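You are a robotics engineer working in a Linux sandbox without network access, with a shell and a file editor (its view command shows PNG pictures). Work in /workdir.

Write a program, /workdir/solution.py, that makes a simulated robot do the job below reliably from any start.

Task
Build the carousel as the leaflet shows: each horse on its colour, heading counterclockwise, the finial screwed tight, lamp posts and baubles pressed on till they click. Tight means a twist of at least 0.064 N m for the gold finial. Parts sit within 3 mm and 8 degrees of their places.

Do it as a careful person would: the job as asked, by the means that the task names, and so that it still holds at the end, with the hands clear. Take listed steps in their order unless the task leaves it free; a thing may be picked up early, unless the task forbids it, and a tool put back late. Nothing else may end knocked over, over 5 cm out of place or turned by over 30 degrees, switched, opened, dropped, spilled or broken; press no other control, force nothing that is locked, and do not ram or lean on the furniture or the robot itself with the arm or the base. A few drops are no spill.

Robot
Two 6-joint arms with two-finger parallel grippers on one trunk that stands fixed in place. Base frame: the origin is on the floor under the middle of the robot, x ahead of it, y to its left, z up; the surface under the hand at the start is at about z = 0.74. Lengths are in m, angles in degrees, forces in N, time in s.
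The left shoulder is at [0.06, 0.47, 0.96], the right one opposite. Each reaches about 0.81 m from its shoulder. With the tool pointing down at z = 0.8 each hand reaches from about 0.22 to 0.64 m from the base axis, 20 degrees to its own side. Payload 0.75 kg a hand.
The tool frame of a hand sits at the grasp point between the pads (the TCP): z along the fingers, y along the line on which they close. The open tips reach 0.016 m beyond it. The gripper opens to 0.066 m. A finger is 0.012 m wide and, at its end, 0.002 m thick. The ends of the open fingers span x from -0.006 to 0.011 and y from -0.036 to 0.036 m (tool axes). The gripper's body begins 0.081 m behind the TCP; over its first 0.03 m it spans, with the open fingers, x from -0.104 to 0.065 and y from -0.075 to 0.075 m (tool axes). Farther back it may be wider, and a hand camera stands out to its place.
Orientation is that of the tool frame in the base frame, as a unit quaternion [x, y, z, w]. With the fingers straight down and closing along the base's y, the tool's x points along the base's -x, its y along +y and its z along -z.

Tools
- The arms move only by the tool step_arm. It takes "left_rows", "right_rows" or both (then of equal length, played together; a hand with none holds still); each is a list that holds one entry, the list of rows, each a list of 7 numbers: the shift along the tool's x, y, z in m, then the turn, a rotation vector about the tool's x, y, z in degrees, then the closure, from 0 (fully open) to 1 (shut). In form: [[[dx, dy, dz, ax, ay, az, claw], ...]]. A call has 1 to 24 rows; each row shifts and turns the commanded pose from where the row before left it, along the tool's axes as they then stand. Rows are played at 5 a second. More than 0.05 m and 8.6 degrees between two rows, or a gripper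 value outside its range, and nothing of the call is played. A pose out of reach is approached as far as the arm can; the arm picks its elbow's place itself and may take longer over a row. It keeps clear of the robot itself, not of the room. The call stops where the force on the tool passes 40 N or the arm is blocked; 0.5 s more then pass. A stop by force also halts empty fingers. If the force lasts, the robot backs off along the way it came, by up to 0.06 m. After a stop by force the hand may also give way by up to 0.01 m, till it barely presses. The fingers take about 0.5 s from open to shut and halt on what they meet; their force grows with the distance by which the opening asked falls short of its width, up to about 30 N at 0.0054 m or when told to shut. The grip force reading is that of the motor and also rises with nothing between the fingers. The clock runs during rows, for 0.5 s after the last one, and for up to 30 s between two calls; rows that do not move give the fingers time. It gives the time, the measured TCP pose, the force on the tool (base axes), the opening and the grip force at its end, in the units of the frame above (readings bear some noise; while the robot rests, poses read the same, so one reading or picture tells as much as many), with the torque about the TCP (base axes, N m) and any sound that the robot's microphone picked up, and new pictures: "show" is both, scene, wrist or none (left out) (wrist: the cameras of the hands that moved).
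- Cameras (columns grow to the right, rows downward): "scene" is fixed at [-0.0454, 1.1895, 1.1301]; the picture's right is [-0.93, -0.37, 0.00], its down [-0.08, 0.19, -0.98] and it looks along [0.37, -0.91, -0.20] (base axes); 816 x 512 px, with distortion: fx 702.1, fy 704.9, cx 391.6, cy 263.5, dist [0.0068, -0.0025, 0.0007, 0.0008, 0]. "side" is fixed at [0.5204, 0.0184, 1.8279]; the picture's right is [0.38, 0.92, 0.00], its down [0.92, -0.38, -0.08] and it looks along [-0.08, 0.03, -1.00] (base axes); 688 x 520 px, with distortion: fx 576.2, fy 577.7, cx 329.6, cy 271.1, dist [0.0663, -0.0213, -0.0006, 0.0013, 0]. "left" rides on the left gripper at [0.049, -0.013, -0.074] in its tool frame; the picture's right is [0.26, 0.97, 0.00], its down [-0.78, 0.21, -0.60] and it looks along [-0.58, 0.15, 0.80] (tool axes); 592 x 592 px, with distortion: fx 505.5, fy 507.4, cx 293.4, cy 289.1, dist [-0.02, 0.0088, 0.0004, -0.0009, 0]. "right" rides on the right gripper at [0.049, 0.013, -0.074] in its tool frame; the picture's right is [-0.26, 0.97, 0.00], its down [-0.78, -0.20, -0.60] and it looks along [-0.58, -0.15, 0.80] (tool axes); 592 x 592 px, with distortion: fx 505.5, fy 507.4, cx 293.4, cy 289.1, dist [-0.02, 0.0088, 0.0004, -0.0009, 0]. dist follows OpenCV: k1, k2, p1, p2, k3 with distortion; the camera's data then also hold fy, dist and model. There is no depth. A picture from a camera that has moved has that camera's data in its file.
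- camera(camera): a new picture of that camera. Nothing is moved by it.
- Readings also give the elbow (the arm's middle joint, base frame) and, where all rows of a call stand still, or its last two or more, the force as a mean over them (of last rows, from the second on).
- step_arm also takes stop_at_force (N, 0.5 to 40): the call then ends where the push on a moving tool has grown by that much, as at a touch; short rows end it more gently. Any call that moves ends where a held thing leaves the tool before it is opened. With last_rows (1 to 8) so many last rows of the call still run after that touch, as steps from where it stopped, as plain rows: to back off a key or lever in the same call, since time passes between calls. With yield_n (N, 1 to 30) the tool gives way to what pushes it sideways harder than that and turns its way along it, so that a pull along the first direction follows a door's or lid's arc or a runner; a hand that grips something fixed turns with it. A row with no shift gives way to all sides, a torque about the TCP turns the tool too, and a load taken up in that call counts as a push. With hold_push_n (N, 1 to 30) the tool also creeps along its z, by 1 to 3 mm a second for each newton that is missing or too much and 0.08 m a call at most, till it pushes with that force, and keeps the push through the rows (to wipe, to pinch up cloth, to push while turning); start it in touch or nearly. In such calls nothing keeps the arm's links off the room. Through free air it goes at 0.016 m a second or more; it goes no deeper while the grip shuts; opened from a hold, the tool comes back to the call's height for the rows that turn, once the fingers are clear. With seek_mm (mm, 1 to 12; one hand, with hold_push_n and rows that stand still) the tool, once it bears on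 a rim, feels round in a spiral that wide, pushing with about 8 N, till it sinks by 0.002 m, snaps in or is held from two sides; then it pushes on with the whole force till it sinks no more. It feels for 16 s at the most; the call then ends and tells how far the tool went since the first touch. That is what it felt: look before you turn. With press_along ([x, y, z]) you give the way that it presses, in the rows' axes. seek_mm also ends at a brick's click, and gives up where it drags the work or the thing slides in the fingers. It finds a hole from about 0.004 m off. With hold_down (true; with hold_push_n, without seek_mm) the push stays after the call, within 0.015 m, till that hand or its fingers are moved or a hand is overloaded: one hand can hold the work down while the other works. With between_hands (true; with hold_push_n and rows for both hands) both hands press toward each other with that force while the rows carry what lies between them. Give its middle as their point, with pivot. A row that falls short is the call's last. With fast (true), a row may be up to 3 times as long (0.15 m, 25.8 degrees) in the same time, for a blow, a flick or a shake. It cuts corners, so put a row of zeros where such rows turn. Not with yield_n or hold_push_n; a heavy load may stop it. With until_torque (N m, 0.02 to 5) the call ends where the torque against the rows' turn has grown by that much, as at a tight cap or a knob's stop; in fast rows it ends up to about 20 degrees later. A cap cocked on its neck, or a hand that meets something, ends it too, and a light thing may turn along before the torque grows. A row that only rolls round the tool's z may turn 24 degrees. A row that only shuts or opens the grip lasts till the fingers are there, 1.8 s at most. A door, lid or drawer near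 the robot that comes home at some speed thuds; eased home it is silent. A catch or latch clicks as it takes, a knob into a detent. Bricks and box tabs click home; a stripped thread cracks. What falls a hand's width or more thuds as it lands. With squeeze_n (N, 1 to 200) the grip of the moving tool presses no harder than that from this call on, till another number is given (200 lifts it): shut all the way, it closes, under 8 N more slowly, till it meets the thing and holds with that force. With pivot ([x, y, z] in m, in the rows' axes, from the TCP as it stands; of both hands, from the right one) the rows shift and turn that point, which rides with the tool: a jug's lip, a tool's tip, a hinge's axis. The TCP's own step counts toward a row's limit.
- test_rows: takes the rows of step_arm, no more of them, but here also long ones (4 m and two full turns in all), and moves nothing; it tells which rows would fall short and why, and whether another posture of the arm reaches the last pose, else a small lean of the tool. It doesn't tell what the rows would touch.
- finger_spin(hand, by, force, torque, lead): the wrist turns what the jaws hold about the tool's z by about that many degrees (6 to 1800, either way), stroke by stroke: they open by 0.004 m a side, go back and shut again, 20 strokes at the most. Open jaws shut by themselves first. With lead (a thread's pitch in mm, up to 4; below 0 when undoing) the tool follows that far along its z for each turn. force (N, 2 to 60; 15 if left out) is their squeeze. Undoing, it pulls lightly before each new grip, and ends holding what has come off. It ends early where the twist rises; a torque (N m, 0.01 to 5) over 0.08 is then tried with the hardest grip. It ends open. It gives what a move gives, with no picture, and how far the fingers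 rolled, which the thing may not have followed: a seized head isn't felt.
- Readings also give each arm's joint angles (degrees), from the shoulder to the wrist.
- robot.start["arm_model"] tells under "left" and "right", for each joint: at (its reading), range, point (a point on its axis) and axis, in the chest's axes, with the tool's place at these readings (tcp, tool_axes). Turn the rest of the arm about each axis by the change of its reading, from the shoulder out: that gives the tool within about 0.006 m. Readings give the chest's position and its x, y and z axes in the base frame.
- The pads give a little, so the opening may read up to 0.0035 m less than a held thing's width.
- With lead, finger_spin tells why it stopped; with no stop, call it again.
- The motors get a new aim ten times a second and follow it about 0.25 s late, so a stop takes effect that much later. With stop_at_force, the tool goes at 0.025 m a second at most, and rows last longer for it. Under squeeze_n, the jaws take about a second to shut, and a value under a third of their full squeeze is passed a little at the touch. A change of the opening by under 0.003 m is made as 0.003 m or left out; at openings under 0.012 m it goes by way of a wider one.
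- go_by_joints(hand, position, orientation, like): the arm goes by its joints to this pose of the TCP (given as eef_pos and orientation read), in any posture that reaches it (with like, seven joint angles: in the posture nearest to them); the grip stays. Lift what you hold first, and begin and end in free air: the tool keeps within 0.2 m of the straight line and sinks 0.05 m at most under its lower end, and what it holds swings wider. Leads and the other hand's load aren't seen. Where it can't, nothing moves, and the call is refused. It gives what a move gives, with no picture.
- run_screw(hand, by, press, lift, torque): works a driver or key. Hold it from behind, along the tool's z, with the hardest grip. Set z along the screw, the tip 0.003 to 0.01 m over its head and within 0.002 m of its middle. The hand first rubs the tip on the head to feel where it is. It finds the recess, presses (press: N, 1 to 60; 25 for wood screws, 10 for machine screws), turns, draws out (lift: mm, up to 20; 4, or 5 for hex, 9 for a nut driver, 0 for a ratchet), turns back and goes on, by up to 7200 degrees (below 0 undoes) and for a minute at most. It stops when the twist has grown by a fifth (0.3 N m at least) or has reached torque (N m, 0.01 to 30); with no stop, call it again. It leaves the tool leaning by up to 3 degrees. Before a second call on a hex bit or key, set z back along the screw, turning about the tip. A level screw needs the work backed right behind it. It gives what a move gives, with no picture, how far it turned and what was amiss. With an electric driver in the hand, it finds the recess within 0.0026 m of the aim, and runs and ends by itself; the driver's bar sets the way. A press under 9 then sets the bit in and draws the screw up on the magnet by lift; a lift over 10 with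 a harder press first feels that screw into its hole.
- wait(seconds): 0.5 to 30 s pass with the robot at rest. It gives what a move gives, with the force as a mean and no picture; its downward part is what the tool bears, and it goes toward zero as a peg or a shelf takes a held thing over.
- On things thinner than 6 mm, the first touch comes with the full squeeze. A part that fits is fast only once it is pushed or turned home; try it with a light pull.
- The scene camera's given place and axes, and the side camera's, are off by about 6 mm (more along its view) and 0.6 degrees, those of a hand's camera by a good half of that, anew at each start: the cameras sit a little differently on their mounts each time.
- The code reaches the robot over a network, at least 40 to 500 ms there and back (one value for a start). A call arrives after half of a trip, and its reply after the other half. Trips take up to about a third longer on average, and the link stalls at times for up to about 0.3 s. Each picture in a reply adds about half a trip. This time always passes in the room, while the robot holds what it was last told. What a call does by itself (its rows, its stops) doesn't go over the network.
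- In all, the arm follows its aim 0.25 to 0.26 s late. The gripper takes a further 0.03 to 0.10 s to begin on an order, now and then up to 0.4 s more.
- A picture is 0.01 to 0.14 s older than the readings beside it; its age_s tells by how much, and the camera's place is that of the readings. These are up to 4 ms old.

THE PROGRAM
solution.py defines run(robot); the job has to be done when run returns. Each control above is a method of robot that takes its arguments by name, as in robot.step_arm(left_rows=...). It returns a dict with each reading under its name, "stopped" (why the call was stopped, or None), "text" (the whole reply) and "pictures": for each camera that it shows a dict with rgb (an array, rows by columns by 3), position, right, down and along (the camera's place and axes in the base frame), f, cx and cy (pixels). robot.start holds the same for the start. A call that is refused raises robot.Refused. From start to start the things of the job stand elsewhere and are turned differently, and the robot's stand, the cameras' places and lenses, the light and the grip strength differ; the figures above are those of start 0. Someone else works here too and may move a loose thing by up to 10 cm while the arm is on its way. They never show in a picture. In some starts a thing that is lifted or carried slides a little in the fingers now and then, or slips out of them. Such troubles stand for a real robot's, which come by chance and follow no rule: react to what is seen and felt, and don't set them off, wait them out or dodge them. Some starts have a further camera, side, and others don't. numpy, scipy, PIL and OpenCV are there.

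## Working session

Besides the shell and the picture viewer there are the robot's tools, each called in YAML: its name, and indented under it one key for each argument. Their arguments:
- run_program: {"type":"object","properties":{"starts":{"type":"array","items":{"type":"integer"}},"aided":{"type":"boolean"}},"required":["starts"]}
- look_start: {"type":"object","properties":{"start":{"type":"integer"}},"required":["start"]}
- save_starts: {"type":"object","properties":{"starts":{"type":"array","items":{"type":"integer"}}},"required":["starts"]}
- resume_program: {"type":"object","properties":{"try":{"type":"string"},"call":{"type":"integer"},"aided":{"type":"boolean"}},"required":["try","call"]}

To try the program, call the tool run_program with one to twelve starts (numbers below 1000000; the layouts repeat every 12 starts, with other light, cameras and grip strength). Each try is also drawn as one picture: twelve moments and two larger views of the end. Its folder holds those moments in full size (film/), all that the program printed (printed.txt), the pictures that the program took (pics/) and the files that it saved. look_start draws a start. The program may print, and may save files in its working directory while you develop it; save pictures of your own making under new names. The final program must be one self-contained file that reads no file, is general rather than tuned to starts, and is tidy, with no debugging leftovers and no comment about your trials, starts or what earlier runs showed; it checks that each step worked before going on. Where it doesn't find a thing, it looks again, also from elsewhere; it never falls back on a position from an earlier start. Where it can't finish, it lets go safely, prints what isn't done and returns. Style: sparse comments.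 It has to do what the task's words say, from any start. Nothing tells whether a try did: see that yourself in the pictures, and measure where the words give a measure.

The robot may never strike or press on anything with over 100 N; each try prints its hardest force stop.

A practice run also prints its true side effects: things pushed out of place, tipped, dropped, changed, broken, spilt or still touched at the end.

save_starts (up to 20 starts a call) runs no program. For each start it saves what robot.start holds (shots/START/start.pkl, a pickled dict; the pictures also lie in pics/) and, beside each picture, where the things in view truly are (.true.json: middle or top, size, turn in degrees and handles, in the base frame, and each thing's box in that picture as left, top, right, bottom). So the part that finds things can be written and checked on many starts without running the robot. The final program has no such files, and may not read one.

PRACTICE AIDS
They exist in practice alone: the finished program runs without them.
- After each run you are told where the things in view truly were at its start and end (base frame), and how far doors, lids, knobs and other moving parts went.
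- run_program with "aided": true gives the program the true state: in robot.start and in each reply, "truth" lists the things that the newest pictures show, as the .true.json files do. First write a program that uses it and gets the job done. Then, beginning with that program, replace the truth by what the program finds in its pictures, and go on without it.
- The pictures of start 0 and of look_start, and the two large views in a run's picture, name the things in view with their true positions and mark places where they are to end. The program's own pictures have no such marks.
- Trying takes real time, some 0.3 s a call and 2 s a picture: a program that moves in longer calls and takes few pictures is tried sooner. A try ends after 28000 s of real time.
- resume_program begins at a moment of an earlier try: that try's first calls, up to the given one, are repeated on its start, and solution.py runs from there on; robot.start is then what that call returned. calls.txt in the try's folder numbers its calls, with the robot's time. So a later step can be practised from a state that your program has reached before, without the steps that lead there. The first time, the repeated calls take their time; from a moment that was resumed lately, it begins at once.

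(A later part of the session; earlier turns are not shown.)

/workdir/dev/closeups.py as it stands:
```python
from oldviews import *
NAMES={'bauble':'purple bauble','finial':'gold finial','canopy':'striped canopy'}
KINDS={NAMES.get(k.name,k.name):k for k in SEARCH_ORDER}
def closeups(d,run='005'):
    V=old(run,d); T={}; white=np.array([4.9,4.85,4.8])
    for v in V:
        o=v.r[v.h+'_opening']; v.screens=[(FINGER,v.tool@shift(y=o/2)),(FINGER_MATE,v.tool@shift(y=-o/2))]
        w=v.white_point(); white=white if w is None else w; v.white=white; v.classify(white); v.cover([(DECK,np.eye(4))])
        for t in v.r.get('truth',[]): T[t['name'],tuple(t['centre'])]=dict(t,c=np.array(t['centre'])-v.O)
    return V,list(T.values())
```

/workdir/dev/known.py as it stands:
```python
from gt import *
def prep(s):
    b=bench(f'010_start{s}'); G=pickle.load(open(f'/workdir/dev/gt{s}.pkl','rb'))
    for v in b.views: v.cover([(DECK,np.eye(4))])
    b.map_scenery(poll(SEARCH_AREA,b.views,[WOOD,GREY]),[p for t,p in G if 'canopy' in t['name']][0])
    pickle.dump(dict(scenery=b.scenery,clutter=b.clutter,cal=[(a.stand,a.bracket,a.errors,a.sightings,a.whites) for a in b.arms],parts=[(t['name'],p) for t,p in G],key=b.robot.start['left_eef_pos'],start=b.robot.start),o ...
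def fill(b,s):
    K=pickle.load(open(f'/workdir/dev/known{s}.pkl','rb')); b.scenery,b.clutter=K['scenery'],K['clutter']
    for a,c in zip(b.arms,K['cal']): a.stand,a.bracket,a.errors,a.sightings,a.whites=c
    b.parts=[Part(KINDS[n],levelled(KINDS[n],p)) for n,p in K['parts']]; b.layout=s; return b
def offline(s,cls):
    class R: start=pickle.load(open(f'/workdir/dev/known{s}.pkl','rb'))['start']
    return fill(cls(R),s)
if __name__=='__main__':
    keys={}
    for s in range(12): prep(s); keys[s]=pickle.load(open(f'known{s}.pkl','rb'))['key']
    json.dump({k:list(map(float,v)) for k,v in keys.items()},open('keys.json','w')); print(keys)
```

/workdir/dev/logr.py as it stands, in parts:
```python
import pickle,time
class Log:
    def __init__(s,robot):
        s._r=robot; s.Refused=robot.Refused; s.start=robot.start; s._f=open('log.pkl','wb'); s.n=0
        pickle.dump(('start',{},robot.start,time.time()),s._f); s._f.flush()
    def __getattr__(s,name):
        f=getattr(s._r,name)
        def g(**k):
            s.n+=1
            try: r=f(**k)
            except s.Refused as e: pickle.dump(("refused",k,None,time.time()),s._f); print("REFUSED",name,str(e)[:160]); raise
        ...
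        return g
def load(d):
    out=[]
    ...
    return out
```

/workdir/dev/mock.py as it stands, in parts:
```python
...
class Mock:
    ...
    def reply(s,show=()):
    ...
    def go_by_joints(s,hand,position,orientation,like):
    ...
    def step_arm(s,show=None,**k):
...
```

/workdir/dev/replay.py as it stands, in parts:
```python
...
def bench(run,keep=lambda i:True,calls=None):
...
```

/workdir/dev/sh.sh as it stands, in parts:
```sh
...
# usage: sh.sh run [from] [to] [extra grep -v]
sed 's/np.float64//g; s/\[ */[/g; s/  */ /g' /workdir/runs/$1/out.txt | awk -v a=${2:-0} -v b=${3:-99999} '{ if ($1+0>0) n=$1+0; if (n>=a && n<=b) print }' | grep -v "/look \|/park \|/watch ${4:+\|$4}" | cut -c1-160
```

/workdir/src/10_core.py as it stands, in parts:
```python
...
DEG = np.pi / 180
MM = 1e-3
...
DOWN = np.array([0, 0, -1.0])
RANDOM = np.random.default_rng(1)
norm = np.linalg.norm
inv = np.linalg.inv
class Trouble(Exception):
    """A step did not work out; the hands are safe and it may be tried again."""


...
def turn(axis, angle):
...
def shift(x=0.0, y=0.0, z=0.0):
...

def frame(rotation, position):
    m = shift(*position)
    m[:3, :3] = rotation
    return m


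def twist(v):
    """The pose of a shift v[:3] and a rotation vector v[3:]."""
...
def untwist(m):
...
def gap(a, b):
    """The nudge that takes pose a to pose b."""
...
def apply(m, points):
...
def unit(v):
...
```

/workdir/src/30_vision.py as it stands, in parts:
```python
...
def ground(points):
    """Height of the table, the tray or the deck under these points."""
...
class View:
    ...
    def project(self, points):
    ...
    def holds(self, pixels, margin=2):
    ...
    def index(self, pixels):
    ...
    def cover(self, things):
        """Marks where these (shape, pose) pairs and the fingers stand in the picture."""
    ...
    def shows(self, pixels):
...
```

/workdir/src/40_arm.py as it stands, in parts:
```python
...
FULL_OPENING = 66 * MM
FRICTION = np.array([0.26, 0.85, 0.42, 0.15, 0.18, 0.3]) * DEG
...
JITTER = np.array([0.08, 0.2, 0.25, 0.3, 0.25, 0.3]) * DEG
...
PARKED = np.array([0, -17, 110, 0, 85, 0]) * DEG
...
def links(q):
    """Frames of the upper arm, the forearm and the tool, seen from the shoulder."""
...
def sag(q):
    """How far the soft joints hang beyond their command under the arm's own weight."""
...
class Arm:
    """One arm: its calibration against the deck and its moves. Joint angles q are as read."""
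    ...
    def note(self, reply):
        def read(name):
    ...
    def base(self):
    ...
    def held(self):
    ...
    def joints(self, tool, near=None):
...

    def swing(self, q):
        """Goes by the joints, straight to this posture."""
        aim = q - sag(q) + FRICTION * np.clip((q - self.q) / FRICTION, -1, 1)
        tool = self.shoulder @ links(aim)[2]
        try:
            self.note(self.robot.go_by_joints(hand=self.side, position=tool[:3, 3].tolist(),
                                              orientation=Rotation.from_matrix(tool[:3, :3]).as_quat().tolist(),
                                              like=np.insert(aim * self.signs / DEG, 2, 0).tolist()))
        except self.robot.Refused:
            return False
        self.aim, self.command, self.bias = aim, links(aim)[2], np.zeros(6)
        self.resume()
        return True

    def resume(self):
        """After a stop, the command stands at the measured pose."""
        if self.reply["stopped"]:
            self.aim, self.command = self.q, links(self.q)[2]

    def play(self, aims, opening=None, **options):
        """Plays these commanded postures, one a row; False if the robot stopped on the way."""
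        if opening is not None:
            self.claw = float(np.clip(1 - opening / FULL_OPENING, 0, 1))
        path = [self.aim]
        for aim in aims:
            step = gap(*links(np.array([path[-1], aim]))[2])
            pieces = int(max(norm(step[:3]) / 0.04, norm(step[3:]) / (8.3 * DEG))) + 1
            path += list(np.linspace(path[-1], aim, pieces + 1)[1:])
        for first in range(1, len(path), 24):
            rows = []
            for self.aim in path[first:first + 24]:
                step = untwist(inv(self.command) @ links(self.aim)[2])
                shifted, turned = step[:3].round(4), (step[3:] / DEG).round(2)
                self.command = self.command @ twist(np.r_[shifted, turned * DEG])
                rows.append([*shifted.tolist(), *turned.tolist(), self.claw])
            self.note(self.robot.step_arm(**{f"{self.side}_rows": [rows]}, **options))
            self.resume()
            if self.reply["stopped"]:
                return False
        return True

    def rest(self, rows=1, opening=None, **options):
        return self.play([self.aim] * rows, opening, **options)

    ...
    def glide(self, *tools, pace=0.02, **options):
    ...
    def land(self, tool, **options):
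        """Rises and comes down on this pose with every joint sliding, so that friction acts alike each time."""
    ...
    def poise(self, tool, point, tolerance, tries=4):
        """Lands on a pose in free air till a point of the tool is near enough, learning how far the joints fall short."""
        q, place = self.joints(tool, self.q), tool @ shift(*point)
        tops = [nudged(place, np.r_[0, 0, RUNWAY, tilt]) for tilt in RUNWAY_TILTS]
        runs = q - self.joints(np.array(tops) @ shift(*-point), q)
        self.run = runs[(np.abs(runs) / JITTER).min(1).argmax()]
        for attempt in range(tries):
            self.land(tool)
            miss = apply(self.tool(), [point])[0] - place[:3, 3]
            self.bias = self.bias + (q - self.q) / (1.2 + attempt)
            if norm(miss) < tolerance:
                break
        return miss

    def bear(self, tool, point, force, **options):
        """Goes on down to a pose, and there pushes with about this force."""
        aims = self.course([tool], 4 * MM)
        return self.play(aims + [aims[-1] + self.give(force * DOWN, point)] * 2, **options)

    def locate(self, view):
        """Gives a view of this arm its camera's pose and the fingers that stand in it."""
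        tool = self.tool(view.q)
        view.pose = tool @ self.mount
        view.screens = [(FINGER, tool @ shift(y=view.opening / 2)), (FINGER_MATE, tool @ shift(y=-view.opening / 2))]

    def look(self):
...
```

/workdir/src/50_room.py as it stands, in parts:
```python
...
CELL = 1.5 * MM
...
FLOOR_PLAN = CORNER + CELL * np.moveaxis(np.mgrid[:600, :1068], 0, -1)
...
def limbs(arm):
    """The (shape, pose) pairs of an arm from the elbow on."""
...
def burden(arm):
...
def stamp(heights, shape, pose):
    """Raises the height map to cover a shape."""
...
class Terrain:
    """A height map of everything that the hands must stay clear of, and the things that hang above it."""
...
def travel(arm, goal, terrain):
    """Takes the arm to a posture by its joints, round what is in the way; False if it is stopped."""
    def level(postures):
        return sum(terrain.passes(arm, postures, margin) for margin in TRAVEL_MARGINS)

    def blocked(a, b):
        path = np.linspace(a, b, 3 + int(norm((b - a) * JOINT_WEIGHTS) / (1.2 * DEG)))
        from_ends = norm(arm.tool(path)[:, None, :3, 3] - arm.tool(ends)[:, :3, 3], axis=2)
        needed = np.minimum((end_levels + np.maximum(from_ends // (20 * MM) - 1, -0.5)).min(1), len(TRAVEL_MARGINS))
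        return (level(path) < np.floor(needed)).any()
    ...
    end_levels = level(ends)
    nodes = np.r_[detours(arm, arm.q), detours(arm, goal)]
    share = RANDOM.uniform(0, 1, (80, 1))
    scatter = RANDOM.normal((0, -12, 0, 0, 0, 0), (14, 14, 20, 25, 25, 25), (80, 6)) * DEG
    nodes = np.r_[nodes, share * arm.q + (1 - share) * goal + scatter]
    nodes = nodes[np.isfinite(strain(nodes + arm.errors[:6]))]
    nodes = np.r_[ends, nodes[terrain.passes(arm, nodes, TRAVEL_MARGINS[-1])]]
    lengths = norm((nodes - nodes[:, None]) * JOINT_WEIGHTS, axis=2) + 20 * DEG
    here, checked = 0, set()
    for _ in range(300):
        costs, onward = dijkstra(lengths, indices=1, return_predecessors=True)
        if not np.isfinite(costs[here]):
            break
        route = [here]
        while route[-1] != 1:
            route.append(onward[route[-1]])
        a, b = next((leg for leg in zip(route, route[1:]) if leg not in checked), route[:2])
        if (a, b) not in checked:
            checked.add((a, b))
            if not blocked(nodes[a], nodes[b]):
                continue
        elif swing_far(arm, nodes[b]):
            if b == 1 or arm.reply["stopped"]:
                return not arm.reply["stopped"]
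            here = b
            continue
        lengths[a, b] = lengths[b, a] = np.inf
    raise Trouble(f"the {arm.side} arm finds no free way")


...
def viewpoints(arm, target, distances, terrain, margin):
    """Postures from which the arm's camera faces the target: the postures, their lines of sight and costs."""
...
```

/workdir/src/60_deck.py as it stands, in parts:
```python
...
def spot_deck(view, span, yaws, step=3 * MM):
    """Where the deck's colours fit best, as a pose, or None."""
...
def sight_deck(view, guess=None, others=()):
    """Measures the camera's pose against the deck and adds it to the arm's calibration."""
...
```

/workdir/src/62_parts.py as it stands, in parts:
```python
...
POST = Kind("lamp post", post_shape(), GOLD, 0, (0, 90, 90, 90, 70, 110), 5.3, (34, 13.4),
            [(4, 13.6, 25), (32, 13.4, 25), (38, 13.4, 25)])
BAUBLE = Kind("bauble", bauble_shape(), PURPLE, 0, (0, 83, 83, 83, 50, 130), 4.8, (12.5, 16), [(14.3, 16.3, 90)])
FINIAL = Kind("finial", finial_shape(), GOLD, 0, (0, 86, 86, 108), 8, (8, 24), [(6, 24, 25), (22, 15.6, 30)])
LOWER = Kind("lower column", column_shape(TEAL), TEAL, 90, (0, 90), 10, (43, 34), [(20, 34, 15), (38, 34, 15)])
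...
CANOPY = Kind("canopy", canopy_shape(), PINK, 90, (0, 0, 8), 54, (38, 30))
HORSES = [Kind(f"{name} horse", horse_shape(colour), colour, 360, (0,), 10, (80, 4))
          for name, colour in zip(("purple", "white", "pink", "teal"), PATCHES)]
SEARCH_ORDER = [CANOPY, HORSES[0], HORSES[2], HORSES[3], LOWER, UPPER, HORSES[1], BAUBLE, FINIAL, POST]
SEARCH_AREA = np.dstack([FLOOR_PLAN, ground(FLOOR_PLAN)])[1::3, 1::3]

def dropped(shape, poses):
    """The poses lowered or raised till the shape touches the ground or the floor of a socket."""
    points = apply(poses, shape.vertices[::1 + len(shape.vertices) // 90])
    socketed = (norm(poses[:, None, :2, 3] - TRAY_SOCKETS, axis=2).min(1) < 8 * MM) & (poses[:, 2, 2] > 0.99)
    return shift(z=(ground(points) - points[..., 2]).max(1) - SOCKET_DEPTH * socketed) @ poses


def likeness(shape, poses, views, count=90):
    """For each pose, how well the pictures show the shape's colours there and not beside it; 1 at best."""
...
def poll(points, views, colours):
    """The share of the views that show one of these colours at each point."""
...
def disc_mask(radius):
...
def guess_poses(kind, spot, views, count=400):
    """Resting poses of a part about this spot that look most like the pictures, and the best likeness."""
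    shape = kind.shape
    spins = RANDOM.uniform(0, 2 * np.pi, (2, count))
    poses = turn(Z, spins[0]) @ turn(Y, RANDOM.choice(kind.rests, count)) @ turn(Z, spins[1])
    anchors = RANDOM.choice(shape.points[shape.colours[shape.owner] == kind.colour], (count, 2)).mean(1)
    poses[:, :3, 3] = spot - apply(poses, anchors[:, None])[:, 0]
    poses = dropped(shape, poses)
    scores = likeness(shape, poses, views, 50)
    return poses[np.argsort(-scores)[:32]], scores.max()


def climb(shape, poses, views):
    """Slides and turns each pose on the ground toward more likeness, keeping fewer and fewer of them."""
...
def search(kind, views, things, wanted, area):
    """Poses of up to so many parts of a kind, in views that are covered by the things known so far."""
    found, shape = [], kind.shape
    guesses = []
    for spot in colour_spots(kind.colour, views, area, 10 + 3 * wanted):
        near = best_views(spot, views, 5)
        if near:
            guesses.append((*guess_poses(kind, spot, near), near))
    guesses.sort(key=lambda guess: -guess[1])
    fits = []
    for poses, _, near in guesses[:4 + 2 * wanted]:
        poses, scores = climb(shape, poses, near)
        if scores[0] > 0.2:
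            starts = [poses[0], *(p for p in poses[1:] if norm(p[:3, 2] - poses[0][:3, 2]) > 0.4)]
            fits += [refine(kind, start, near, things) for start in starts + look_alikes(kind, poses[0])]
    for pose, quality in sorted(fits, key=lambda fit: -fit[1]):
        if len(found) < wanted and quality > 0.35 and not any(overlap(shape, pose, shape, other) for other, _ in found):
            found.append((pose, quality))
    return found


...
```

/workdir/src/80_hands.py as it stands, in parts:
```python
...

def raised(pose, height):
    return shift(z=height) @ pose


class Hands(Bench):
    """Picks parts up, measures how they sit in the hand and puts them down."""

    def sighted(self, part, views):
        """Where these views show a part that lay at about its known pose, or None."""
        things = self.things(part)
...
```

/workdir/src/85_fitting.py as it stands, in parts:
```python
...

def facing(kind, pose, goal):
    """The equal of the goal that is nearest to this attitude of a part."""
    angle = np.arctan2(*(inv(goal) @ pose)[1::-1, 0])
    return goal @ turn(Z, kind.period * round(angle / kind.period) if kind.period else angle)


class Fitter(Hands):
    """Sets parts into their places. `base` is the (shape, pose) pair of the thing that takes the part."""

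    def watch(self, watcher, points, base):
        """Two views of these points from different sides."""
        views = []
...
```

```bash
cd /workdir; grep "^TT" runs/023_start0/out.txt | sed "s/np.float64//g; s/'//g; s/.*(stripe/(stripe/; s/\.0//g" | cut -c1-190; grep -c heard runs/023_start0/out.txt; grep -h -B3 -A2 "snap" runs/015_start7/out.txt | sed 's/  */ /g' | cut -c1-130 | head -24; tail -4 runs/023_start0/out.txt | cut -c1-150
```

```text
(stripe, [2, 0, 103], 1), (gold f, [2, 0, 143], 1), (purple, [56, -4, 116], 3)] []
(stripe, [1, 0, 103], 0), (gold f, [1, 0, 143], 0), (purple, [55, -4, 114], 3)] []
(stripe, [2, 1, 103], 1), (gold f, [2, 0, 143], 1), (purple, [55, -2, 112], 2)] []
(stripe, [3, 1, 103], 3), (gold f, [5, 1, 144], 3), (purple, [57, 0, 111], 2)] []
(stripe, [6, 4, 104], 6), (gold f, [9, 5, 144], 6), (purple, [59, 4, 109], 2)] []
(stripe, [9, 6, 104], 9), (gold f, [14, 8, 144], 9), (purple, [62, 7, 107], 1)] []
(stripe, [13, 10, 104], 13), (gold f, [20, 15, 144], 13), (purple, [66, 12, 104], 4)] []
(stripe, [19, 15, 104], 21), (gold f, [30, 22, 142], 21), (purple, [71, 18, 98], 12)] []
(stripe, [1, -3, 109], 6), (gold f, [5, -3, 149], 6), (purple, [56, -3, 115], 11)] []
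(stripe, [0, 1, 103], 0), (gold f, [0, 0, 143], 0), (purple, [54, -5, 113], 0)] []
0
 29 t49 install/click r op12.3 g32 F[-8. -7. 4.] part [ 47.4 -47. 1.6] tilt [-0.3 -0.1]
 30 t50 install/click r op12.3 g33 F[-3. -5. 10.] part [ 48. -46.4 0.6] tilt [-0.3 -0.3]
 31 t51 install/click r op12.3 g33 F[-5. -4. 15.] part [ 48.5 -45.9 0.4] tilt [-0.4 -0.7]
 32 t52 install/click r op12.3 g33 F[-2. -2. 14.] part [ 48.6 -46.2 -0.4] tilt [-0.6 -0.4] {'heard': 'snap'}
CLICK True
 33 t54 let_go/slacken r op12.3 g33 F[-1. -2. 0.] part [ 48.7 -46.4 0.1] tilt [-0.6 -0.4]
--
 84 t142 install/click l op12.5 g33 F[-6. 4. 14.] part [48.2 47.2 -0.3] tilt [-0.5 -0. ]
 85 t143 install/click l op12.5 g33 F[-5. 4. 18.] part [48.1 47.1 -0.3] tilt [-0.5 -0.2]
 86 t144 install/click l op12.5 g33 F[-0. -0. 22.] part [48.1 47. -0.3] tilt [-0.5 -0.2]
 87 t145 install/click l op12.5 g33 F[-6. 5. 23.] part [48.1 47.3 -1.4] tilt [-0.4 -0.4] {'heard': 'snap'}
CLICK True
 88 t146 let_go/slacken l op12.5 g34 F[ 2. -2. 0.] part [47.9 46.9 -1.4] tilt [-0.4 -0.4]
--
117 t197 peck/land r op12.5 g33 F[-3. -9. 6.] part [-45.6 47.2 3.5] tilt [-0.2 -0. ]
ENTERED [-45.6 47.2 0. ]
118 t198 install/click r op12.5 g33 F[-4. -9. 7.] part [-45. 48. 3.5] tilt [-0.3 -0.1]
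119 t199 install/click r op12.5 g33 F[ -6. -10. 12.] part [-45. 48. -0.7] tilt [-0.1 0. ] {'heard': 'snap'}
CLICK True
120 t200 let_go/slacken r op12.5 g33 F[-2. -3. 1.] part [-45.2 47.9 -0.5] tilt [-0.1 0.2]
    refine grasp/sighted bauble q0.88 [101.2 242.7 -37.9] tilt [1.3 0.2] change [-0.6 -0.1  0.5] [-0.2  1.3 -0. ] [0]
    refine grasp/sighted bauble q0.89 [101.3 242.7 -37.8] tilt [1.2 0.2] change [ 0.2 -0.3  0.2] [-0.2  1.2 -0. ] [0]
185 t743 fetch/grasp l op26.7 g0 F[-10.   2.   0.] tool [ 90.  248.7  34.6]
REFUSED step_arm row 1 steps farther than a row can; nothing moved
```

View /workdir/runs/023_start0/film.png

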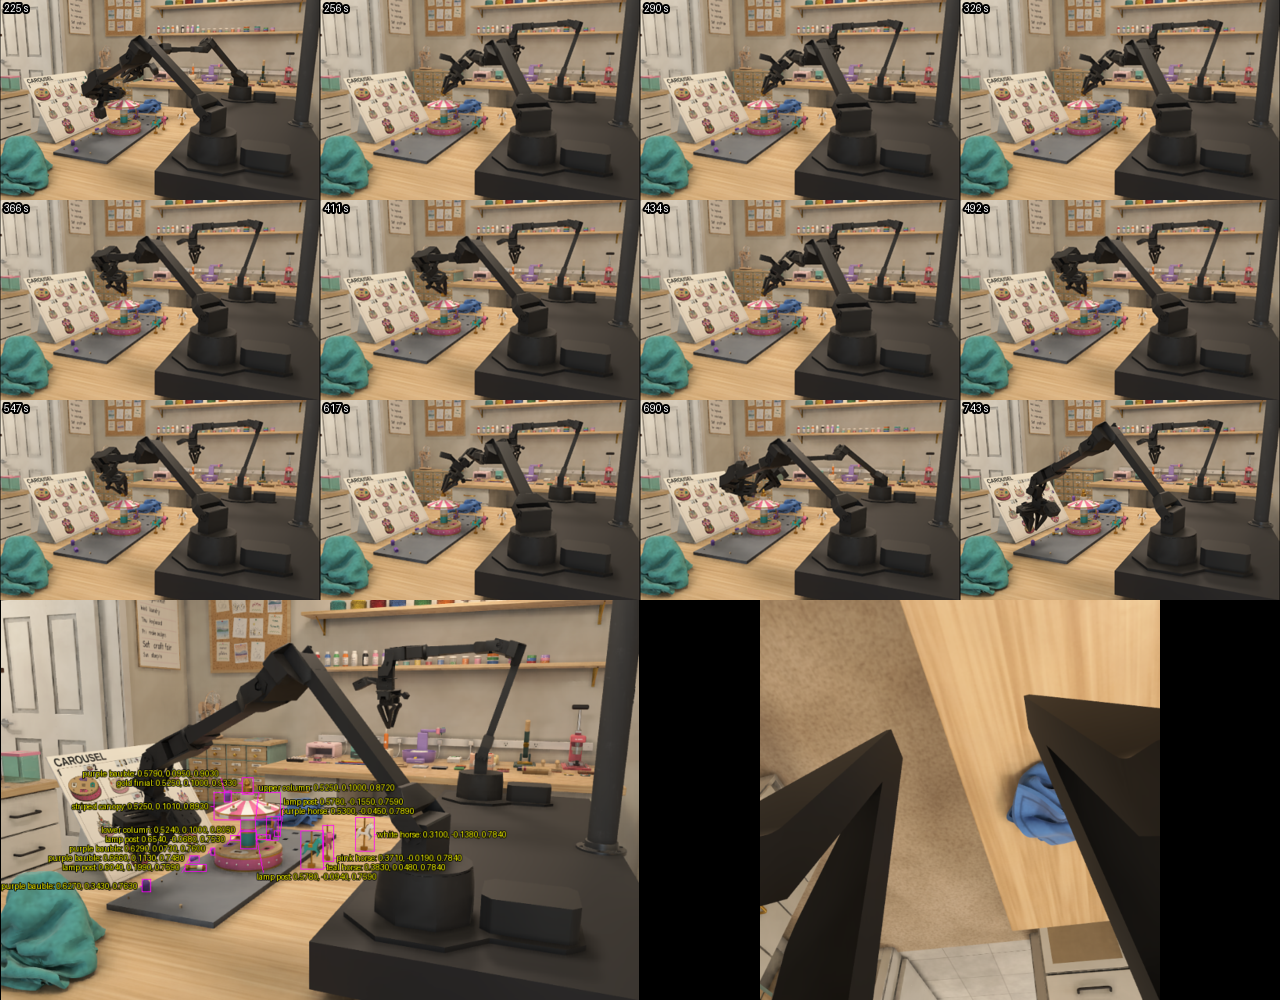

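```bash
cd /workdir
cat dev/t10.py dev/mock.py dev/replay.py; sed -n 1,37p dev/gt.py | grep -n "KINDS"
```

```text
from gt import *
for s in sys.argv[1:]:
    b=bench(f'010_start{s}'); things=[(DECK,np.eye(4))]; G=pickle.load(open(f'gt{s}.pkl','rb')); line=''; t0=time.process_time(); res=[]
    for v in b.views: v.cover(things)
    bare=poll(SEARCH_AREA,b.views,[WOOD,GREY]); clutter=cv2.morphologyEx(np.uint8(bare<.35),cv2.MORPH_OPEN,disc_mask(7)); clutter=cv2.dilate(clutter,disc_mask(2))>0; clutter&=(norm(SEARCH_AREA[...,:2],axis=2)>.105)
    zone=(np.abs(SEARCH_AREA[...,:2]-(-.06,0))<(.27,.56)).all(2)
    for k in SEARCH_ORDER:
        for v in b.views: v.cover(things)
        n=4 if k in(POST,BAUBLE) else 1; f=search(k,b.views,things,n,zone&(bare<.3) if k is CANOPY else zone&(cv2.dilate(np.uint8((bare<.5)&~clutter),disc_mask(2))>0)&~clutter); tr=[(t,p) for t,p in G if KINDS[t['name']] is k]
        line+=' '+''.join(w[:2] for w in k.name.split())+':'
        for p,q in f:
            m=shift(*k.shape.middle); t,g=min(tr,key=lambda x:norm(gap(x[1]@m,p@m)[:3])); e=norm(gap(g@m,p@m)[:3])/MM; a=norm(between(p[:3,2],g[:3,2]))/DEG
            y=abs(wrap(untwist(inv(g)@p)[5],k.period))/DEG if k.period else 0
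            line+='%d'%(q*100)+('(e%.0f,a%.0f,y%.0f)'%(e,a,y) if e>2.5 or a>8 or y>6 else '')+','; things.append((k.shape,p)); res.append((k.name,p,q))
        if k is CANOPY: clutter&=norm(SEARCH_AREA[...,:2]-f[0][0][:2,3],axis=2)>.11
        line+='MISS'*(n-len(f))
    print(s,'%.0fs'%(time.process_time()-t0),line); pickle.dump(res,open(f'det{s}.pkl','wb'))
from lib import *
import kin
class Refused(Exception): pass
class Mock:
    """kinematics only; pictures painted from the model"""
    Refused=Refused
    def __init__(s,start=0,y0=.1,items=()):
        s.start=pickle.load(open(f'/workdir/shots/{start}/start.pkl','rb')); s.q={h:kin.q6(s.start[h+'_joint angles']) for h in kin.SG}
        s.aim={h:kin.fk(h,s.q[h]) for h in kin.SG}; s.o={h:.066 for h in kin.SG}; s.W=shift(.525,y0,.79); s.items=list(items); s.n=0
        s.M={h:inv(kin.pose(s.start,h))@View(s.start['pictures'][h]).read for h in kin.SG}
    def paint(s,h):
        p=dict(s.start['pictures'][h]); C=kin.fk(h,s.q[h])@s.M[h]; p.update(position=C[:3,3],right=C[:3,0],down=C[:3,1],along=C[:3,2],dist=np.zeros(5)); v=View(p); v.pose=inv(s.W)@C
        rgb=np.uint8([(200,160,115),(133,127,120),(200,140,40),(240,230,205),(150,90,200),(50,160,140),(230,90,140),(35,35,35),(150,70,100),(50,40,30)])
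        im=np.zeros((592,592,3),np.uint8); im[:]=rgb[0]
        for sh,po in [(TRAY,np.eye(4)),(DECK,np.eye(4))]+s.items:
            c=apply(po,sh.corners.reshape(-1,3)).reshape(-1,3,3); f=((v.pose[:3,3]-c[:,0])*(sh.normals@po[:3,:3].T)).sum(1)>0
            f&=((c-v.pose[:3,3])@v.pose[:3,2]).min(1)>.01
            for t,k in zip(v.project(c[f]),sh.colours[f]): cv2.fillConvexPoly(im,np.int32(np.round(t*16)),rgb[k].tolist(),8,4)
        p['rgb']=cv2.GaussianBlur(im,(0,0),.8); return p
    def reply(s,show=()):
        s.n+=1; r=dict(stopped=None,text='',time_s=s.n,pictures={h:s.paint(h) for h in show})
        for h in kin.SG:
            M=kin.fk(h,s.q[h]); r.update({h+'_eef_pos':M[:3,3],h+'_orientation':Rotation.from_matrix(M[:3,:3]).as_quat(),h+'_joint angles':kin.q7(s.q[h]),h+'_contact_force':[0,0,0],h+'_moment':[0,0,0],h+'_opening':s.o[h],h+'_grip_force':0})
        return r
    def follow(s,h,near):
        g=np.array([1,1,1,1,1,1.]); g[[0,3,5]]=kin.SG[h]; a=angles(inv(shift(*kin.sh(h)))@s.aim[h],near*g); c=a+sag(a)
        s.q[h]=np.clip(s.q[h]*g,c-FRICTION,c+FRICTION)*g
    def go_by_joints(s,hand,position,orientation,like):
        s.aim[hand]=frame(Rotation.from_quat(orientation).as_matrix(),position); s.follow(hand,kin.q6(like)); return s.reply()
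    def step_arm(s,show=None,**k):
        hs=[h for h in kin.SG if h+'_rows' in k]
        for h in hs:
            rows=k[h+'_rows'][0]; assert 1<=len(rows)<=24
            for r in rows:
                assert norm(r[:3])<=.05 and norm(r[3:6])<=8.6 and 0<=r[6]<=1,r
                s.aim[h]=s.aim[h]@twist(np.r_[r[:3],np.array(r[3:6])*DEG]); s.follow(h,s.q[h]); s.o[h]=.066*(1-r[6])
        return s.reply(hs if show=='wrist' else ())
from lib import *
Y0={0:.1,2:.1,7:.1,1:-.1,3:-.1,10:-.1,11:-.1}
class R: pass
def bench(run,keep=lambda i:True,calls=None):
    d='/workdir/runs/'+run; L=load(d); r=R(); r.start=L[0][2]; b=Bench(r); b.layout=int(run.split('start')[1])%12; b.O=np.array([.525,Y0.get(b.layout,0),.79]); T={}
    for a,c in zip(b.arms,pickle.load(open(d+'/cal.pkl','rb'))): a.stand,a.bracket,a.errors,a.sightings=c
    i=0
    for n,l in enumerate(L[1:],1):
        for t in l[2].get('truth',[]) or []: T[t['name'],tuple(t['centre'])]=t
        for a in b.arms:
            if a.side in l[2].get('pictures',{}) and 'time_s' in l[2]:
                if keep(i) and (calls is None or n in calls):
                    a.note(l[2]); a.rest=lambda **k:None; v=a.look(); v.call=n; b.views.append(v)
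                i+=1
    b.truth=[dict(t,c=np.array(t['centre'])-b.O) for t in T.values()]; b.log=L if calls is not None else None
    return b
14:    k=KINDS[t['name']]; near=best_views(t['c'],views,6)
```

```bash
cd /workdir/dev; python3 - <<'EOF'
from x import *
L=load('/workdir/runs/023_start0')
for n,k,r,_ in L[-4:]:
    print(n,r and r['left_joint angles'],r and r['stopped'],k.get('like'))
    if 'left_rows' in k: print(np.array(k['left_rows'][0])*[1e3,1e3,1e3,1,1,1,1])
EOF
```

```text
go_by_joints [11.5, 41.0, 0.0, 74.7, 3.8, 48.5, 159.2] None [11.091522197865487, 38.81826162071891, 0.0, 74.65178184463333, 4.122778230706811, 48.5047514803914, 159.14120018368888]
step_arm [11.4, 41.0, 0.0, 74.8, 4.0, 48.4, 159.2] None None
[[-0.  0.  0. -0. -0.  0.  0.]]
step_arm [12.5, 41.0, 0.0, 74.5, 0.4, 48.2, 174.5] None None
[[ 4.4   5.4   0.5   1.77  0.06 -6.36  0.59]
 [-3.4   1.6  11.8   1.57 -1.35 -6.75  0.59]
 [ 1.    1.    0.1   1.73 -0.22 -6.16  0.59]
 [ 1.1   1.1   0.2   1.74 -0.14 -7.37  0.59]
 [ 1.    1.2   0.    1.74 -0.14 -6.78  0.59]
 [ 0.9   1.2   0.1   1.75 -0.13 -6.78  0.59]
 [ 0.7   1.3   0.    1.76 -0.14 -6.78  0.59]
 [ 0.6   1.4  -0.    1.77 -0.14 -6.8   0.59]
 [ 0.3   1.3  -0.1   1.77 -0.13 -6.8   0.59]
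 [ 0.3   1.3  -0.    1.77 -0.14 -6.81  0.59]
 [ 0.1   1.3  -0.2   1.78 -0.13 -6.81  0.59]
 [-7.2  -2.6  19.8   0.37 -0.25  0.26  0.59]
 [-4.6   0.1  15.9  -0.02 -0.03  0.04  0.59]]
refused None None None
[[  1.7   -0.7   -5.1   -1.4   -1.82 -36.89   0.59]
 [  1.7    0.3   -5.4   -0.14  -2.25 -36.97   0.59]
 [  1.2    1.4   -5.8    1.13  -1.92 -37.05   0.59]
 [ -0.     1.8   -6.     1.97  -0.95 -37.11   0.59]
 [ -1.2    1.5   -6.3    2.14   0.29 -37.18   0.59]
 [ -1.9    0.4   -6.5    1.59   1.41 -37.24   0.59]
 [ -1.8   -0.9   -6.8    0.54   2.02 -37.3    0.59]
 [ -0.9   -1.9   -7.    -0.64   1.96 -37.37   0.59]
 [ -0.9    0.4   -3.9    0.72   0.54   0.04   0.59]
 [  0.1    2.     4.7    1.08  -1.61  37.37   0.59]
 [  1.4    1.3    4.5    0.03  -1.98  37.31   0.59]
 [  1.8   -0.     4.1   -1.07  -1.7   37.25   0.59]
 [  1.3   -1.3    3.8   -1.87  -0.86  37.2    0.59]
 [  0.1   -1.9    3.6   -2.08   0.33  37.13   0.59]
 [ -1.2   -1.5    3.1   -1.59   1.43  37.07   0.59]
 [ -1.9   -0.3    2.8   -0.54   2.12  37.     0.59]
 [ -1.8    1.2    2.5    0.74   2.1   36.93   0.59]
 [ -0.    -0.    -0.    -0.     0.    -0.     0.59]
 [ -2.2   -4.7   17.7    1.69  -1.62   0.26   0.59]
 [ -0.9   -0.1    4.4    0.45  -0.98   0.08   0.59]
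 [ -2.    -0.2    8.8    0.82  -2.03   0.2    0.59]
 [ -0.     0.    -0.    -0.    -0.    -0.     0.59]]
```

```bash
cd /workdir; cp -r src src_bak5; python3 - <<'EOF'
import re
s=open('src/40_arm.py').read()
a=s.index("    def swing(self, q):"); b=s.index("    def rest(self")
s=s[:a]+'''    def swing(self, q):
        """Goes by the joints, straight to this posture; False if the robot refuses."""
        aim = q - sag(q) + FRICTION * np.clip((q - self.q) / FRICTION, -1, 1)
        tool = self.shoulder @ links(aim)[2]
        try:
            self.note(self.robot.go_by_joints(hand=self.side, position=tool[:3, 3].tolist(),
                                              orientation=Rotation.from_matrix(tool[:3, :3]).as_quat().tolist(),
                                              like=np.insert(aim * self.signs / DEG, 2, 0).tolist()))
        except self.robot.Refused:
            return False
        self.aim, self.command, self.bias = aim, links(aim)[2], np.zeros(6)
        self.take_stock()
        return True

    def take_stock(self, stop_expected=False):
        """Raises Trouble if the last move lost the part or was stopped."""
        stop, part = self.reply["stopped"], self.part
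        if stop:
            self.aim, self.command = self.q, links(self.q)[2]
        if part and (self.opening < MM or "left the tool" in str(stop)):
            self.release(self.held(), MISSING)
            raise Trouble(f"the {part.kind.name} slipped out of the hand")
        if stop and not stop_expected:
            raise Trouble(f"the {self.side} arm was stopped")

    def release(self, pose, state):
        self.part.pose, self.part.state = pose, state
        self.part = self.hold = None

    def play(self, aims, opening=None, **options):
        """Plays these commanded postures, one a row."""
        if opening is not None:
            self.claw = float(np.clip(1 - opening / FULL_OPENING, 0, 1))
        path = [self.aim]
        for aim in aims:
            if np.abs(aim - path[-1]).max() > 60 * DEG:
                raise Trouble(f"the {self.side} arm cannot follow that path")
            for pieces in itertools.count(1):
                postures = np.linspace(path[-1], aim, pieces + 1)
                steps = gap(links(postures[:-1])[2], links(postures[1:])[2])
                if (norm(steps.reshape(-1, 2, 3), axis=2) < (0.045, 8.3 * DEG)).all():
                    break
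            path += list(postures[1:])
        for first in range(1, len(path), 24):
            rows = []
            for self.aim in path[first:first + 24]:
                step = untwist(inv(self.command) @ links(self.aim)[2])
                shifted, turned = step[:3].round(4), (step[3:] / DEG).round(2)
                self.command = self.command @ twist(np.r_[shifted, turned * DEG])
                rows.append([*shifted.tolist(), *turned.tolist(), self.claw])
            self.note(self.robot.step_arm(**{f"{self.side}_rows": [rows]}, **options))
            self.take_stock("until_torque" in options)
            if self.reply["stopped"]:
                break

'''+s[b:]
s=s.replace("        return self.play(","        self.play(")
s=s.replace("""        self.run = runs[(np.abs(runs) / JITTER).min(1).argmax()]
        for attempt in range(tries):
            self.land(tool)
            miss = apply(self.tool(), [point])[0] - place[:3, 3]
            self.bias = self.bias + (q - self.q) / (1.2 + attempt)
            if norm(miss) < tolerance:
                break
        return miss
""","""        self.run = runs[((np.abs(runs) / JITTER).min(1) - np.abs(runs).max(1) // (8 * DEG)).argmax()]
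        for attempt in range(tries):
            self.land(tool)
            self.bias = self.bias + (q - self.q) / (1.2 + attempt)
            if norm(apply(self.tool(), [point])[0] - place[:3, 3]) < tolerance:
                break
""")
a=s.index("    def bear("); b=s.index("    def locate(")
s=s[:a]+'''    def lift(self, height, **options):
        """Goes straight up, drawing in where the arm would be stretched too far."""
        tool = raised(self.tool(), height)
        inward = unit(np.r_[(self.base - tool)[:2, 3], 0])
        tools = shift(*np.outer(inward, np.arange(0, height, 3 * MM))) @ tool
        self.glide(tools[np.argmax(self.joints(tools, self.q)[:, 2] + self.errors[2] > 22 * DEG)], **options)

'''+s[b:]
open('src/40_arm.py','w').write(s)
s=open('src/10_core.py').read()
s=s.replace("RANDOM =","LOOSE, HELD, MISSING, FITTED = range(4)\nRANDOM =")
s=s.replace("def frame(",'''def raised(pose, height):
    return shift(z=height) @ pose


def upright(pose):
    return shift(*pose[:3, 3]) @ turn(Z, np.arctan2(pose[1, 0], pose[0, 0]))


def frame(''')
s=s.replace('''"""A step did not work out; the hands are safe and it may be tried again."""''','''"""A step did not work out; it may be tried again."""''')
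open('src/10_core.py','w').write(s)
s=open('src/50_room.py').read()
s=s.replace("round what is in the way; False if it is stopped.","round what is in the way.")
s=s.replace("""            if b == 1 or arm.reply["stopped"]:
                return not arm.reply["stopped"]
            here = b
            continue
""","""            if b == 1:
                return
            here = b
            continue
        elif (refusals := refusals + 1) > 3:
            break
""").replace("here, checked = 0, set()","here, checked, refusals = 0, set(), 0")
open('src/50_room.py','w').write(s)

s=open('src/62_parts.py').read()
s=s.replace("(0, 86, 86, 108), 8,","(0, 86, 86, 108), 2,").replace("colour, 360, (0,), 10, (80, 4))","colour, 360, (0, 90), 10, (80, 4))")
s=s.replace('''    poses = turn(Z, spins[0]) @ turn(Y, RANDOM.choice(kind.rests, count)) @ turn(Z, spins[1])
''','''    if kind in HORSES:
        spins[1] = RANDOM.choice((-90, 90), count) * DEG
    poses = turn(Z, spins[0]) @ turn(Y, RANDOM.choice(kind.rests, count)) @ turn(Z, spins[1])
''')
s=s.replace('''    found, shape = [], kind.shape
    guesses = []
''','''    found, guesses, shape = [], [], kind.shape
''').replace("            guesses.append((*guess_poses(kind, spot, near), near))","            guesses.append((*guess_poses(kind, spot, near, 800 if kind in HORSES else 400), near))")
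s=s.replace('''def dropped(shape, poses):''','''def facing(kind, pose, goal):
    """The equal of the goal that is nearest to this attitude of a part."""
    angle = np.arctan2(*(inv(goal) @ pose)[1::-1, 0])
    return goal @ turn(Z, kind.period * round(angle / kind.period) if kind.period else angle)


def socketed(poses):
    return (norm(poses[..., None, :2, 3] - TRAY_SOCKETS, axis=-1).min(-1) < 8 * MM) & (poses[..., 2, 2] > 0.99)


def dropped(shape, poses):''')
s=s.replace('''    socketed = (norm(poses[:, None, :2, 3] - TRAY_SOCKETS, axis=2).min(1) < 8 * MM) & (poses[:, 2, 2] > 0.99)
''','').replace("SOCKET_DEPTH * socketed)","SOCKET_DEPTH * socketed(poses))")
open('src/62_parts.py','w').write(s)
EOF
cat > src/70_bench.py <<'EOF'

# ---------------------------------------------------------------- the bench as the robot knows it

WORK_AREA = (np.abs(SEARCH_AREA[..., :2] - (-0.06, 0)) < (0.27, 0.56)).all(2)
ON_DECK = norm(SEARCH_AREA[..., :2], axis=2) < DECK_RADIUS
SWEEPS = ([(0.13, 0.02), (0.1, 0.17), (0.1, 0.34), (-0.04, 0.42), (-0.19, 0.36), (-0.03, 0.22), (-0.19, 0.15), (-0.17, -0.02)],
          [(0.12, 0.09), (0.12, 0.26), (0.04, 0.46), (-0.13, 0.48), (-0.25, 0.3), (-0.11, 0.28), (-0.1, 0.1), (-0.26, 0.05)])
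DECK_IN_PLACE = DECK, np.eye(4)


class Part:
    """One of the things to be fitted; its pose is the last one known."""

    def __init__(self, kind):
        self.kind, self.shape, self.pose, self.state = kind, kind.shape, None, MISSING

    @property
    def middle(self):
        return apply(self.pose, [self.shape.middle])[0]


class Bench:
    """Both arms, the parts and the fixed things around them."""

    def __init__(self, robot):
        self.robot = robot
        self.arms = [Arm(robot, side) for side in ("left", "right")]
        self.parts = [Part(kind) for kind in SEARCH_ORDER for _ in range(4 if kind in (POST, BAUBLE) else 1)]
        self.clutter = np.zeros_like(WORK_AREA)
        self.scenery = np.float32(np.maximum(0.06, TABLE_Z + 1.9 * (FLOOR_PLAN[..., 0] - 0.15)))

    def those(self, state, *kinds):
        return [part for part in self.parts if part.state == state and (not kinds or part.kind in kinds)]

    def things(self, *without):
        """The (shape, pose) pairs of the deck and of the parts that lie about or are fitted."""
        return [DECK_IN_PLACE] + [(p.shape, p.pose) for p in self.those(LOOSE) + self.those(FITTED) if p not in without]

    def terrain(self, *without):
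        return Terrain(self.scenery, self.things(*without))

    def other(self, arm):
        return self.arms[arm is self.arms[0]]

    def nearer(self, point):
        return min(self.arms, key=lambda arm: norm(arm.base[:2, 3] - point[:2]))

    def surroundings(self, arm):
        other = self.other(arm)
        return Terrain(self.scenery, self.things(), limbs(other) + burden(other))

    def move(self, arm, q):
        """Takes an arm to a posture, round the parts and the other arm."""
        travel(arm, q, self.surroundings(arm))

    def park(self, arm):
        if np.abs(arm.q - PARKED).max() > 6 * DEG:
            self.move(arm, PARKED)

    def look_at(self, arm, target, distance, sight=DOWN, margin=0.03):
        """Takes a picture of a point, from as near to this line of sight as the arm can."""
        self.park(self.other(arm))
        q, sights, cost = viewpoints(arm, target, distance * np.array([0.85, 1, 1.15]), self.terrain(), margin)
        if not len(q):
            raise Trouble(f"the {arm.side} camera cannot be brought there")
        self.move(arm, q[np.argmin(cost + 8 * norm(sights - sight, axis=1) ** 2 + 0.2 * norm(q - arm.q, axis=1))])
        return arm.look()

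    def find_deck(self, arm):
        for target in ((0, 0, 0), (0, 0.15, 0), (0, -0.15, 0), (-0.12, 0, 0), (-0.12, 0.25, 0), (-0.12, -0.25, 0)):
            view = self.look_at(arm, np.array(target), 0.34, margin=0.07)
            guess = spot_deck(view, 0.3, np.arange(0, 360, 10) * DEG)
            sighting = guess is not None and sight_deck(view, guess)
            if sighting:
                arm.stand = inv(guess) @ arm.stand
                arm.calibrate(view.q, *sighting)
                return view
        raise Trouble("the carousel's deck is not to be seen")

    def calibrate(self, arm, count=10):
        """Looks at the deck from postures that differ as much as they can; gives the views."""
        views = [self.find_deck(arm)]
        terrain, visited = self.terrain(), [arm.q]
        while len(views) < count:
            if len(visited) > 2 * count:
                raise Trouble("the deck is not seen well enough")
            margin = 0.06 if len(views) < 4 else 0.025
            q, sights, cost = viewpoints(arm, np.zeros(3), (0.17, 0.22, 0.28, 0.34), terrain, margin)
            novelty = norm((q[:, None] - visited) * (3, 2, 1.5, 1, 1, 0.8), axis=2).min(1)
            visited.append(q[np.argmax(novelty - 0.3 * cost - 0.12 * norm(q - arm.q, axis=1) - 9 * (sights[:, 2] > -0.55))])
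            self.move(arm, visited[-1])
            view = arm.look()
            guess = spot_deck(view, 0.07, np.arange(-8, 9, 4) * DEG)
            sighting = guess is not None and sight_deck(view, guess)
            if sighting:
                arm.calibrate(view.q, *sighting)
                views.append(view)
        for view in views:
            arm.locate(view)
        return views

    def sweep(self, arm, spots):
        """Pictures of this arm's half of the bench."""
        return [self.look_at(arm, np.array([x, -arm.signs[0] * y, TRAY_Z]), 0.3) for x, y in spots]

    def bareness(self, views):
        for view in views:
            view.cover([DECK_IN_PLACE])
        return poll(SEARCH_AREA, views, [WOOD, GREY])

    def map_scenery(self, views):
        """Whatever wide thing hides the table, and is neither deck nor canopy, counts as a steep mound."""
        known = norm(SEARCH_AREA[..., :2], axis=2) < 0.105
        for canopy in self.those(LOOSE, CANOPY):
            known |= norm(SEARCH_AREA[..., :2] - canopy.pose[:2, 3], axis=2) < 0.09
        clutter = cv2.morphologyEx(np.uint8((self.bareness(views) < 0.4) & ~known), cv2.MORPH_OPEN, disc_mask(7))
        self.clutter = cv2.dilate(clutter, disc_mask(1)) > 0
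        wide = cv2.resize(np.uint8(self.clutter), FLOOR_PLAN.shape[1::-1], interpolation=cv2.INTER_NEAREST)
        mound = 0.01 * wide + 2.2 * CELL * cv2.distanceTransform(wide, cv2.DIST_L2, 3)
        mound = np.minimum(mound, np.where(FLOOR_PLAN[..., 0] > TRAY_HIGH[0], 0.35, 0.11))
        self.scenery = np.float32(np.maximum(ground(FLOOR_PLAN), TABLE_Z + mound))
        stamp(self.scenery, TRAY, np.eye(4))

    def seek(self, views, kinds=SEARCH_ORDER, on_deck=False):
        """Looks in these views for the missing parts, on the deck or off it."""
        bare = self.bareness(views)
        for kind in kinds:
            missing, things = self.those(MISSING, kind), self.things()
            if missing:
                area = bare < 0.3 if kind is CANOPY else cv2.dilate(np.uint8(bare < 0.5), disc_mask(2)) > 0
                area = ON_DECK if on_deck else area & WORK_AREA & ~self.clutter
                for view in views:
                    view.cover(things[on_deck:])
                for part, (pose, _) in zip(missing, search(kind, views, things, len(missing), area)):
                    part.pose, part.state = pose, LOOSE

    def review(self, views):
        """Counts those loose parts as missing whose places these views show without them."""
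        for part in self.those(LOOSE):
            near = [view for view in views if view.holds(view.project(apply(part.pose, part.shape.points[:20]))).all()]
            for view in near:
                view.cover(self.things(part))
            near = [view for view in near if view.shows(view.project(apply(part.pose, part.shape.points[:40]))).mean() > 0.7]
            if near and likeness(part.shape, climb(part.shape, part.pose[None], near[:3])[0][:1], near[:3])[0] < 0.15:
                part.state = MISSING

    def survey(self):
        """Calibrates the arms and finds the parts and the things around them."""
        views = []
        for arm in self.arms:
            views += self.calibrate(arm) + self.sweep(arm, SWEEPS[0])
        self.find(views)

    def find(self, views=()):
        """Looks for the missing parts: about where they were, then all over the bench."""
        views = list(views)
        for part in self.those(MISSING):
            if part.state == MISSING and part.pose is not None:
                spot = np.r_[part.middle[:2], ground(part.middle)]
                views += [self.look_at(self.nearer(spot), spot, 0.27, unit(DOWN + (x, y, 0)))
                          for x, y in ((-0.2, 0), (0.3, 0.6), (0.3, -0.6))]
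                self.review(views[-3:])
                self.seek(views)
                self.seek(views[-3:], on_deck=True) if norm(spot[:2]) < 0.15 else None
        for spots in ([], *SWEEPS[::-1]):
            if not self.those(MISSING):
                return
            views += [view for arm in self.arms for view in self.sweep(arm, spots)]
            if views and not self.mapped:
                self.clutter[:] = False
                self.seek(views, [CANOPY])
                self.map_scenery(views)
            self.seek(views)
EOF
```

```text
(no output)
```

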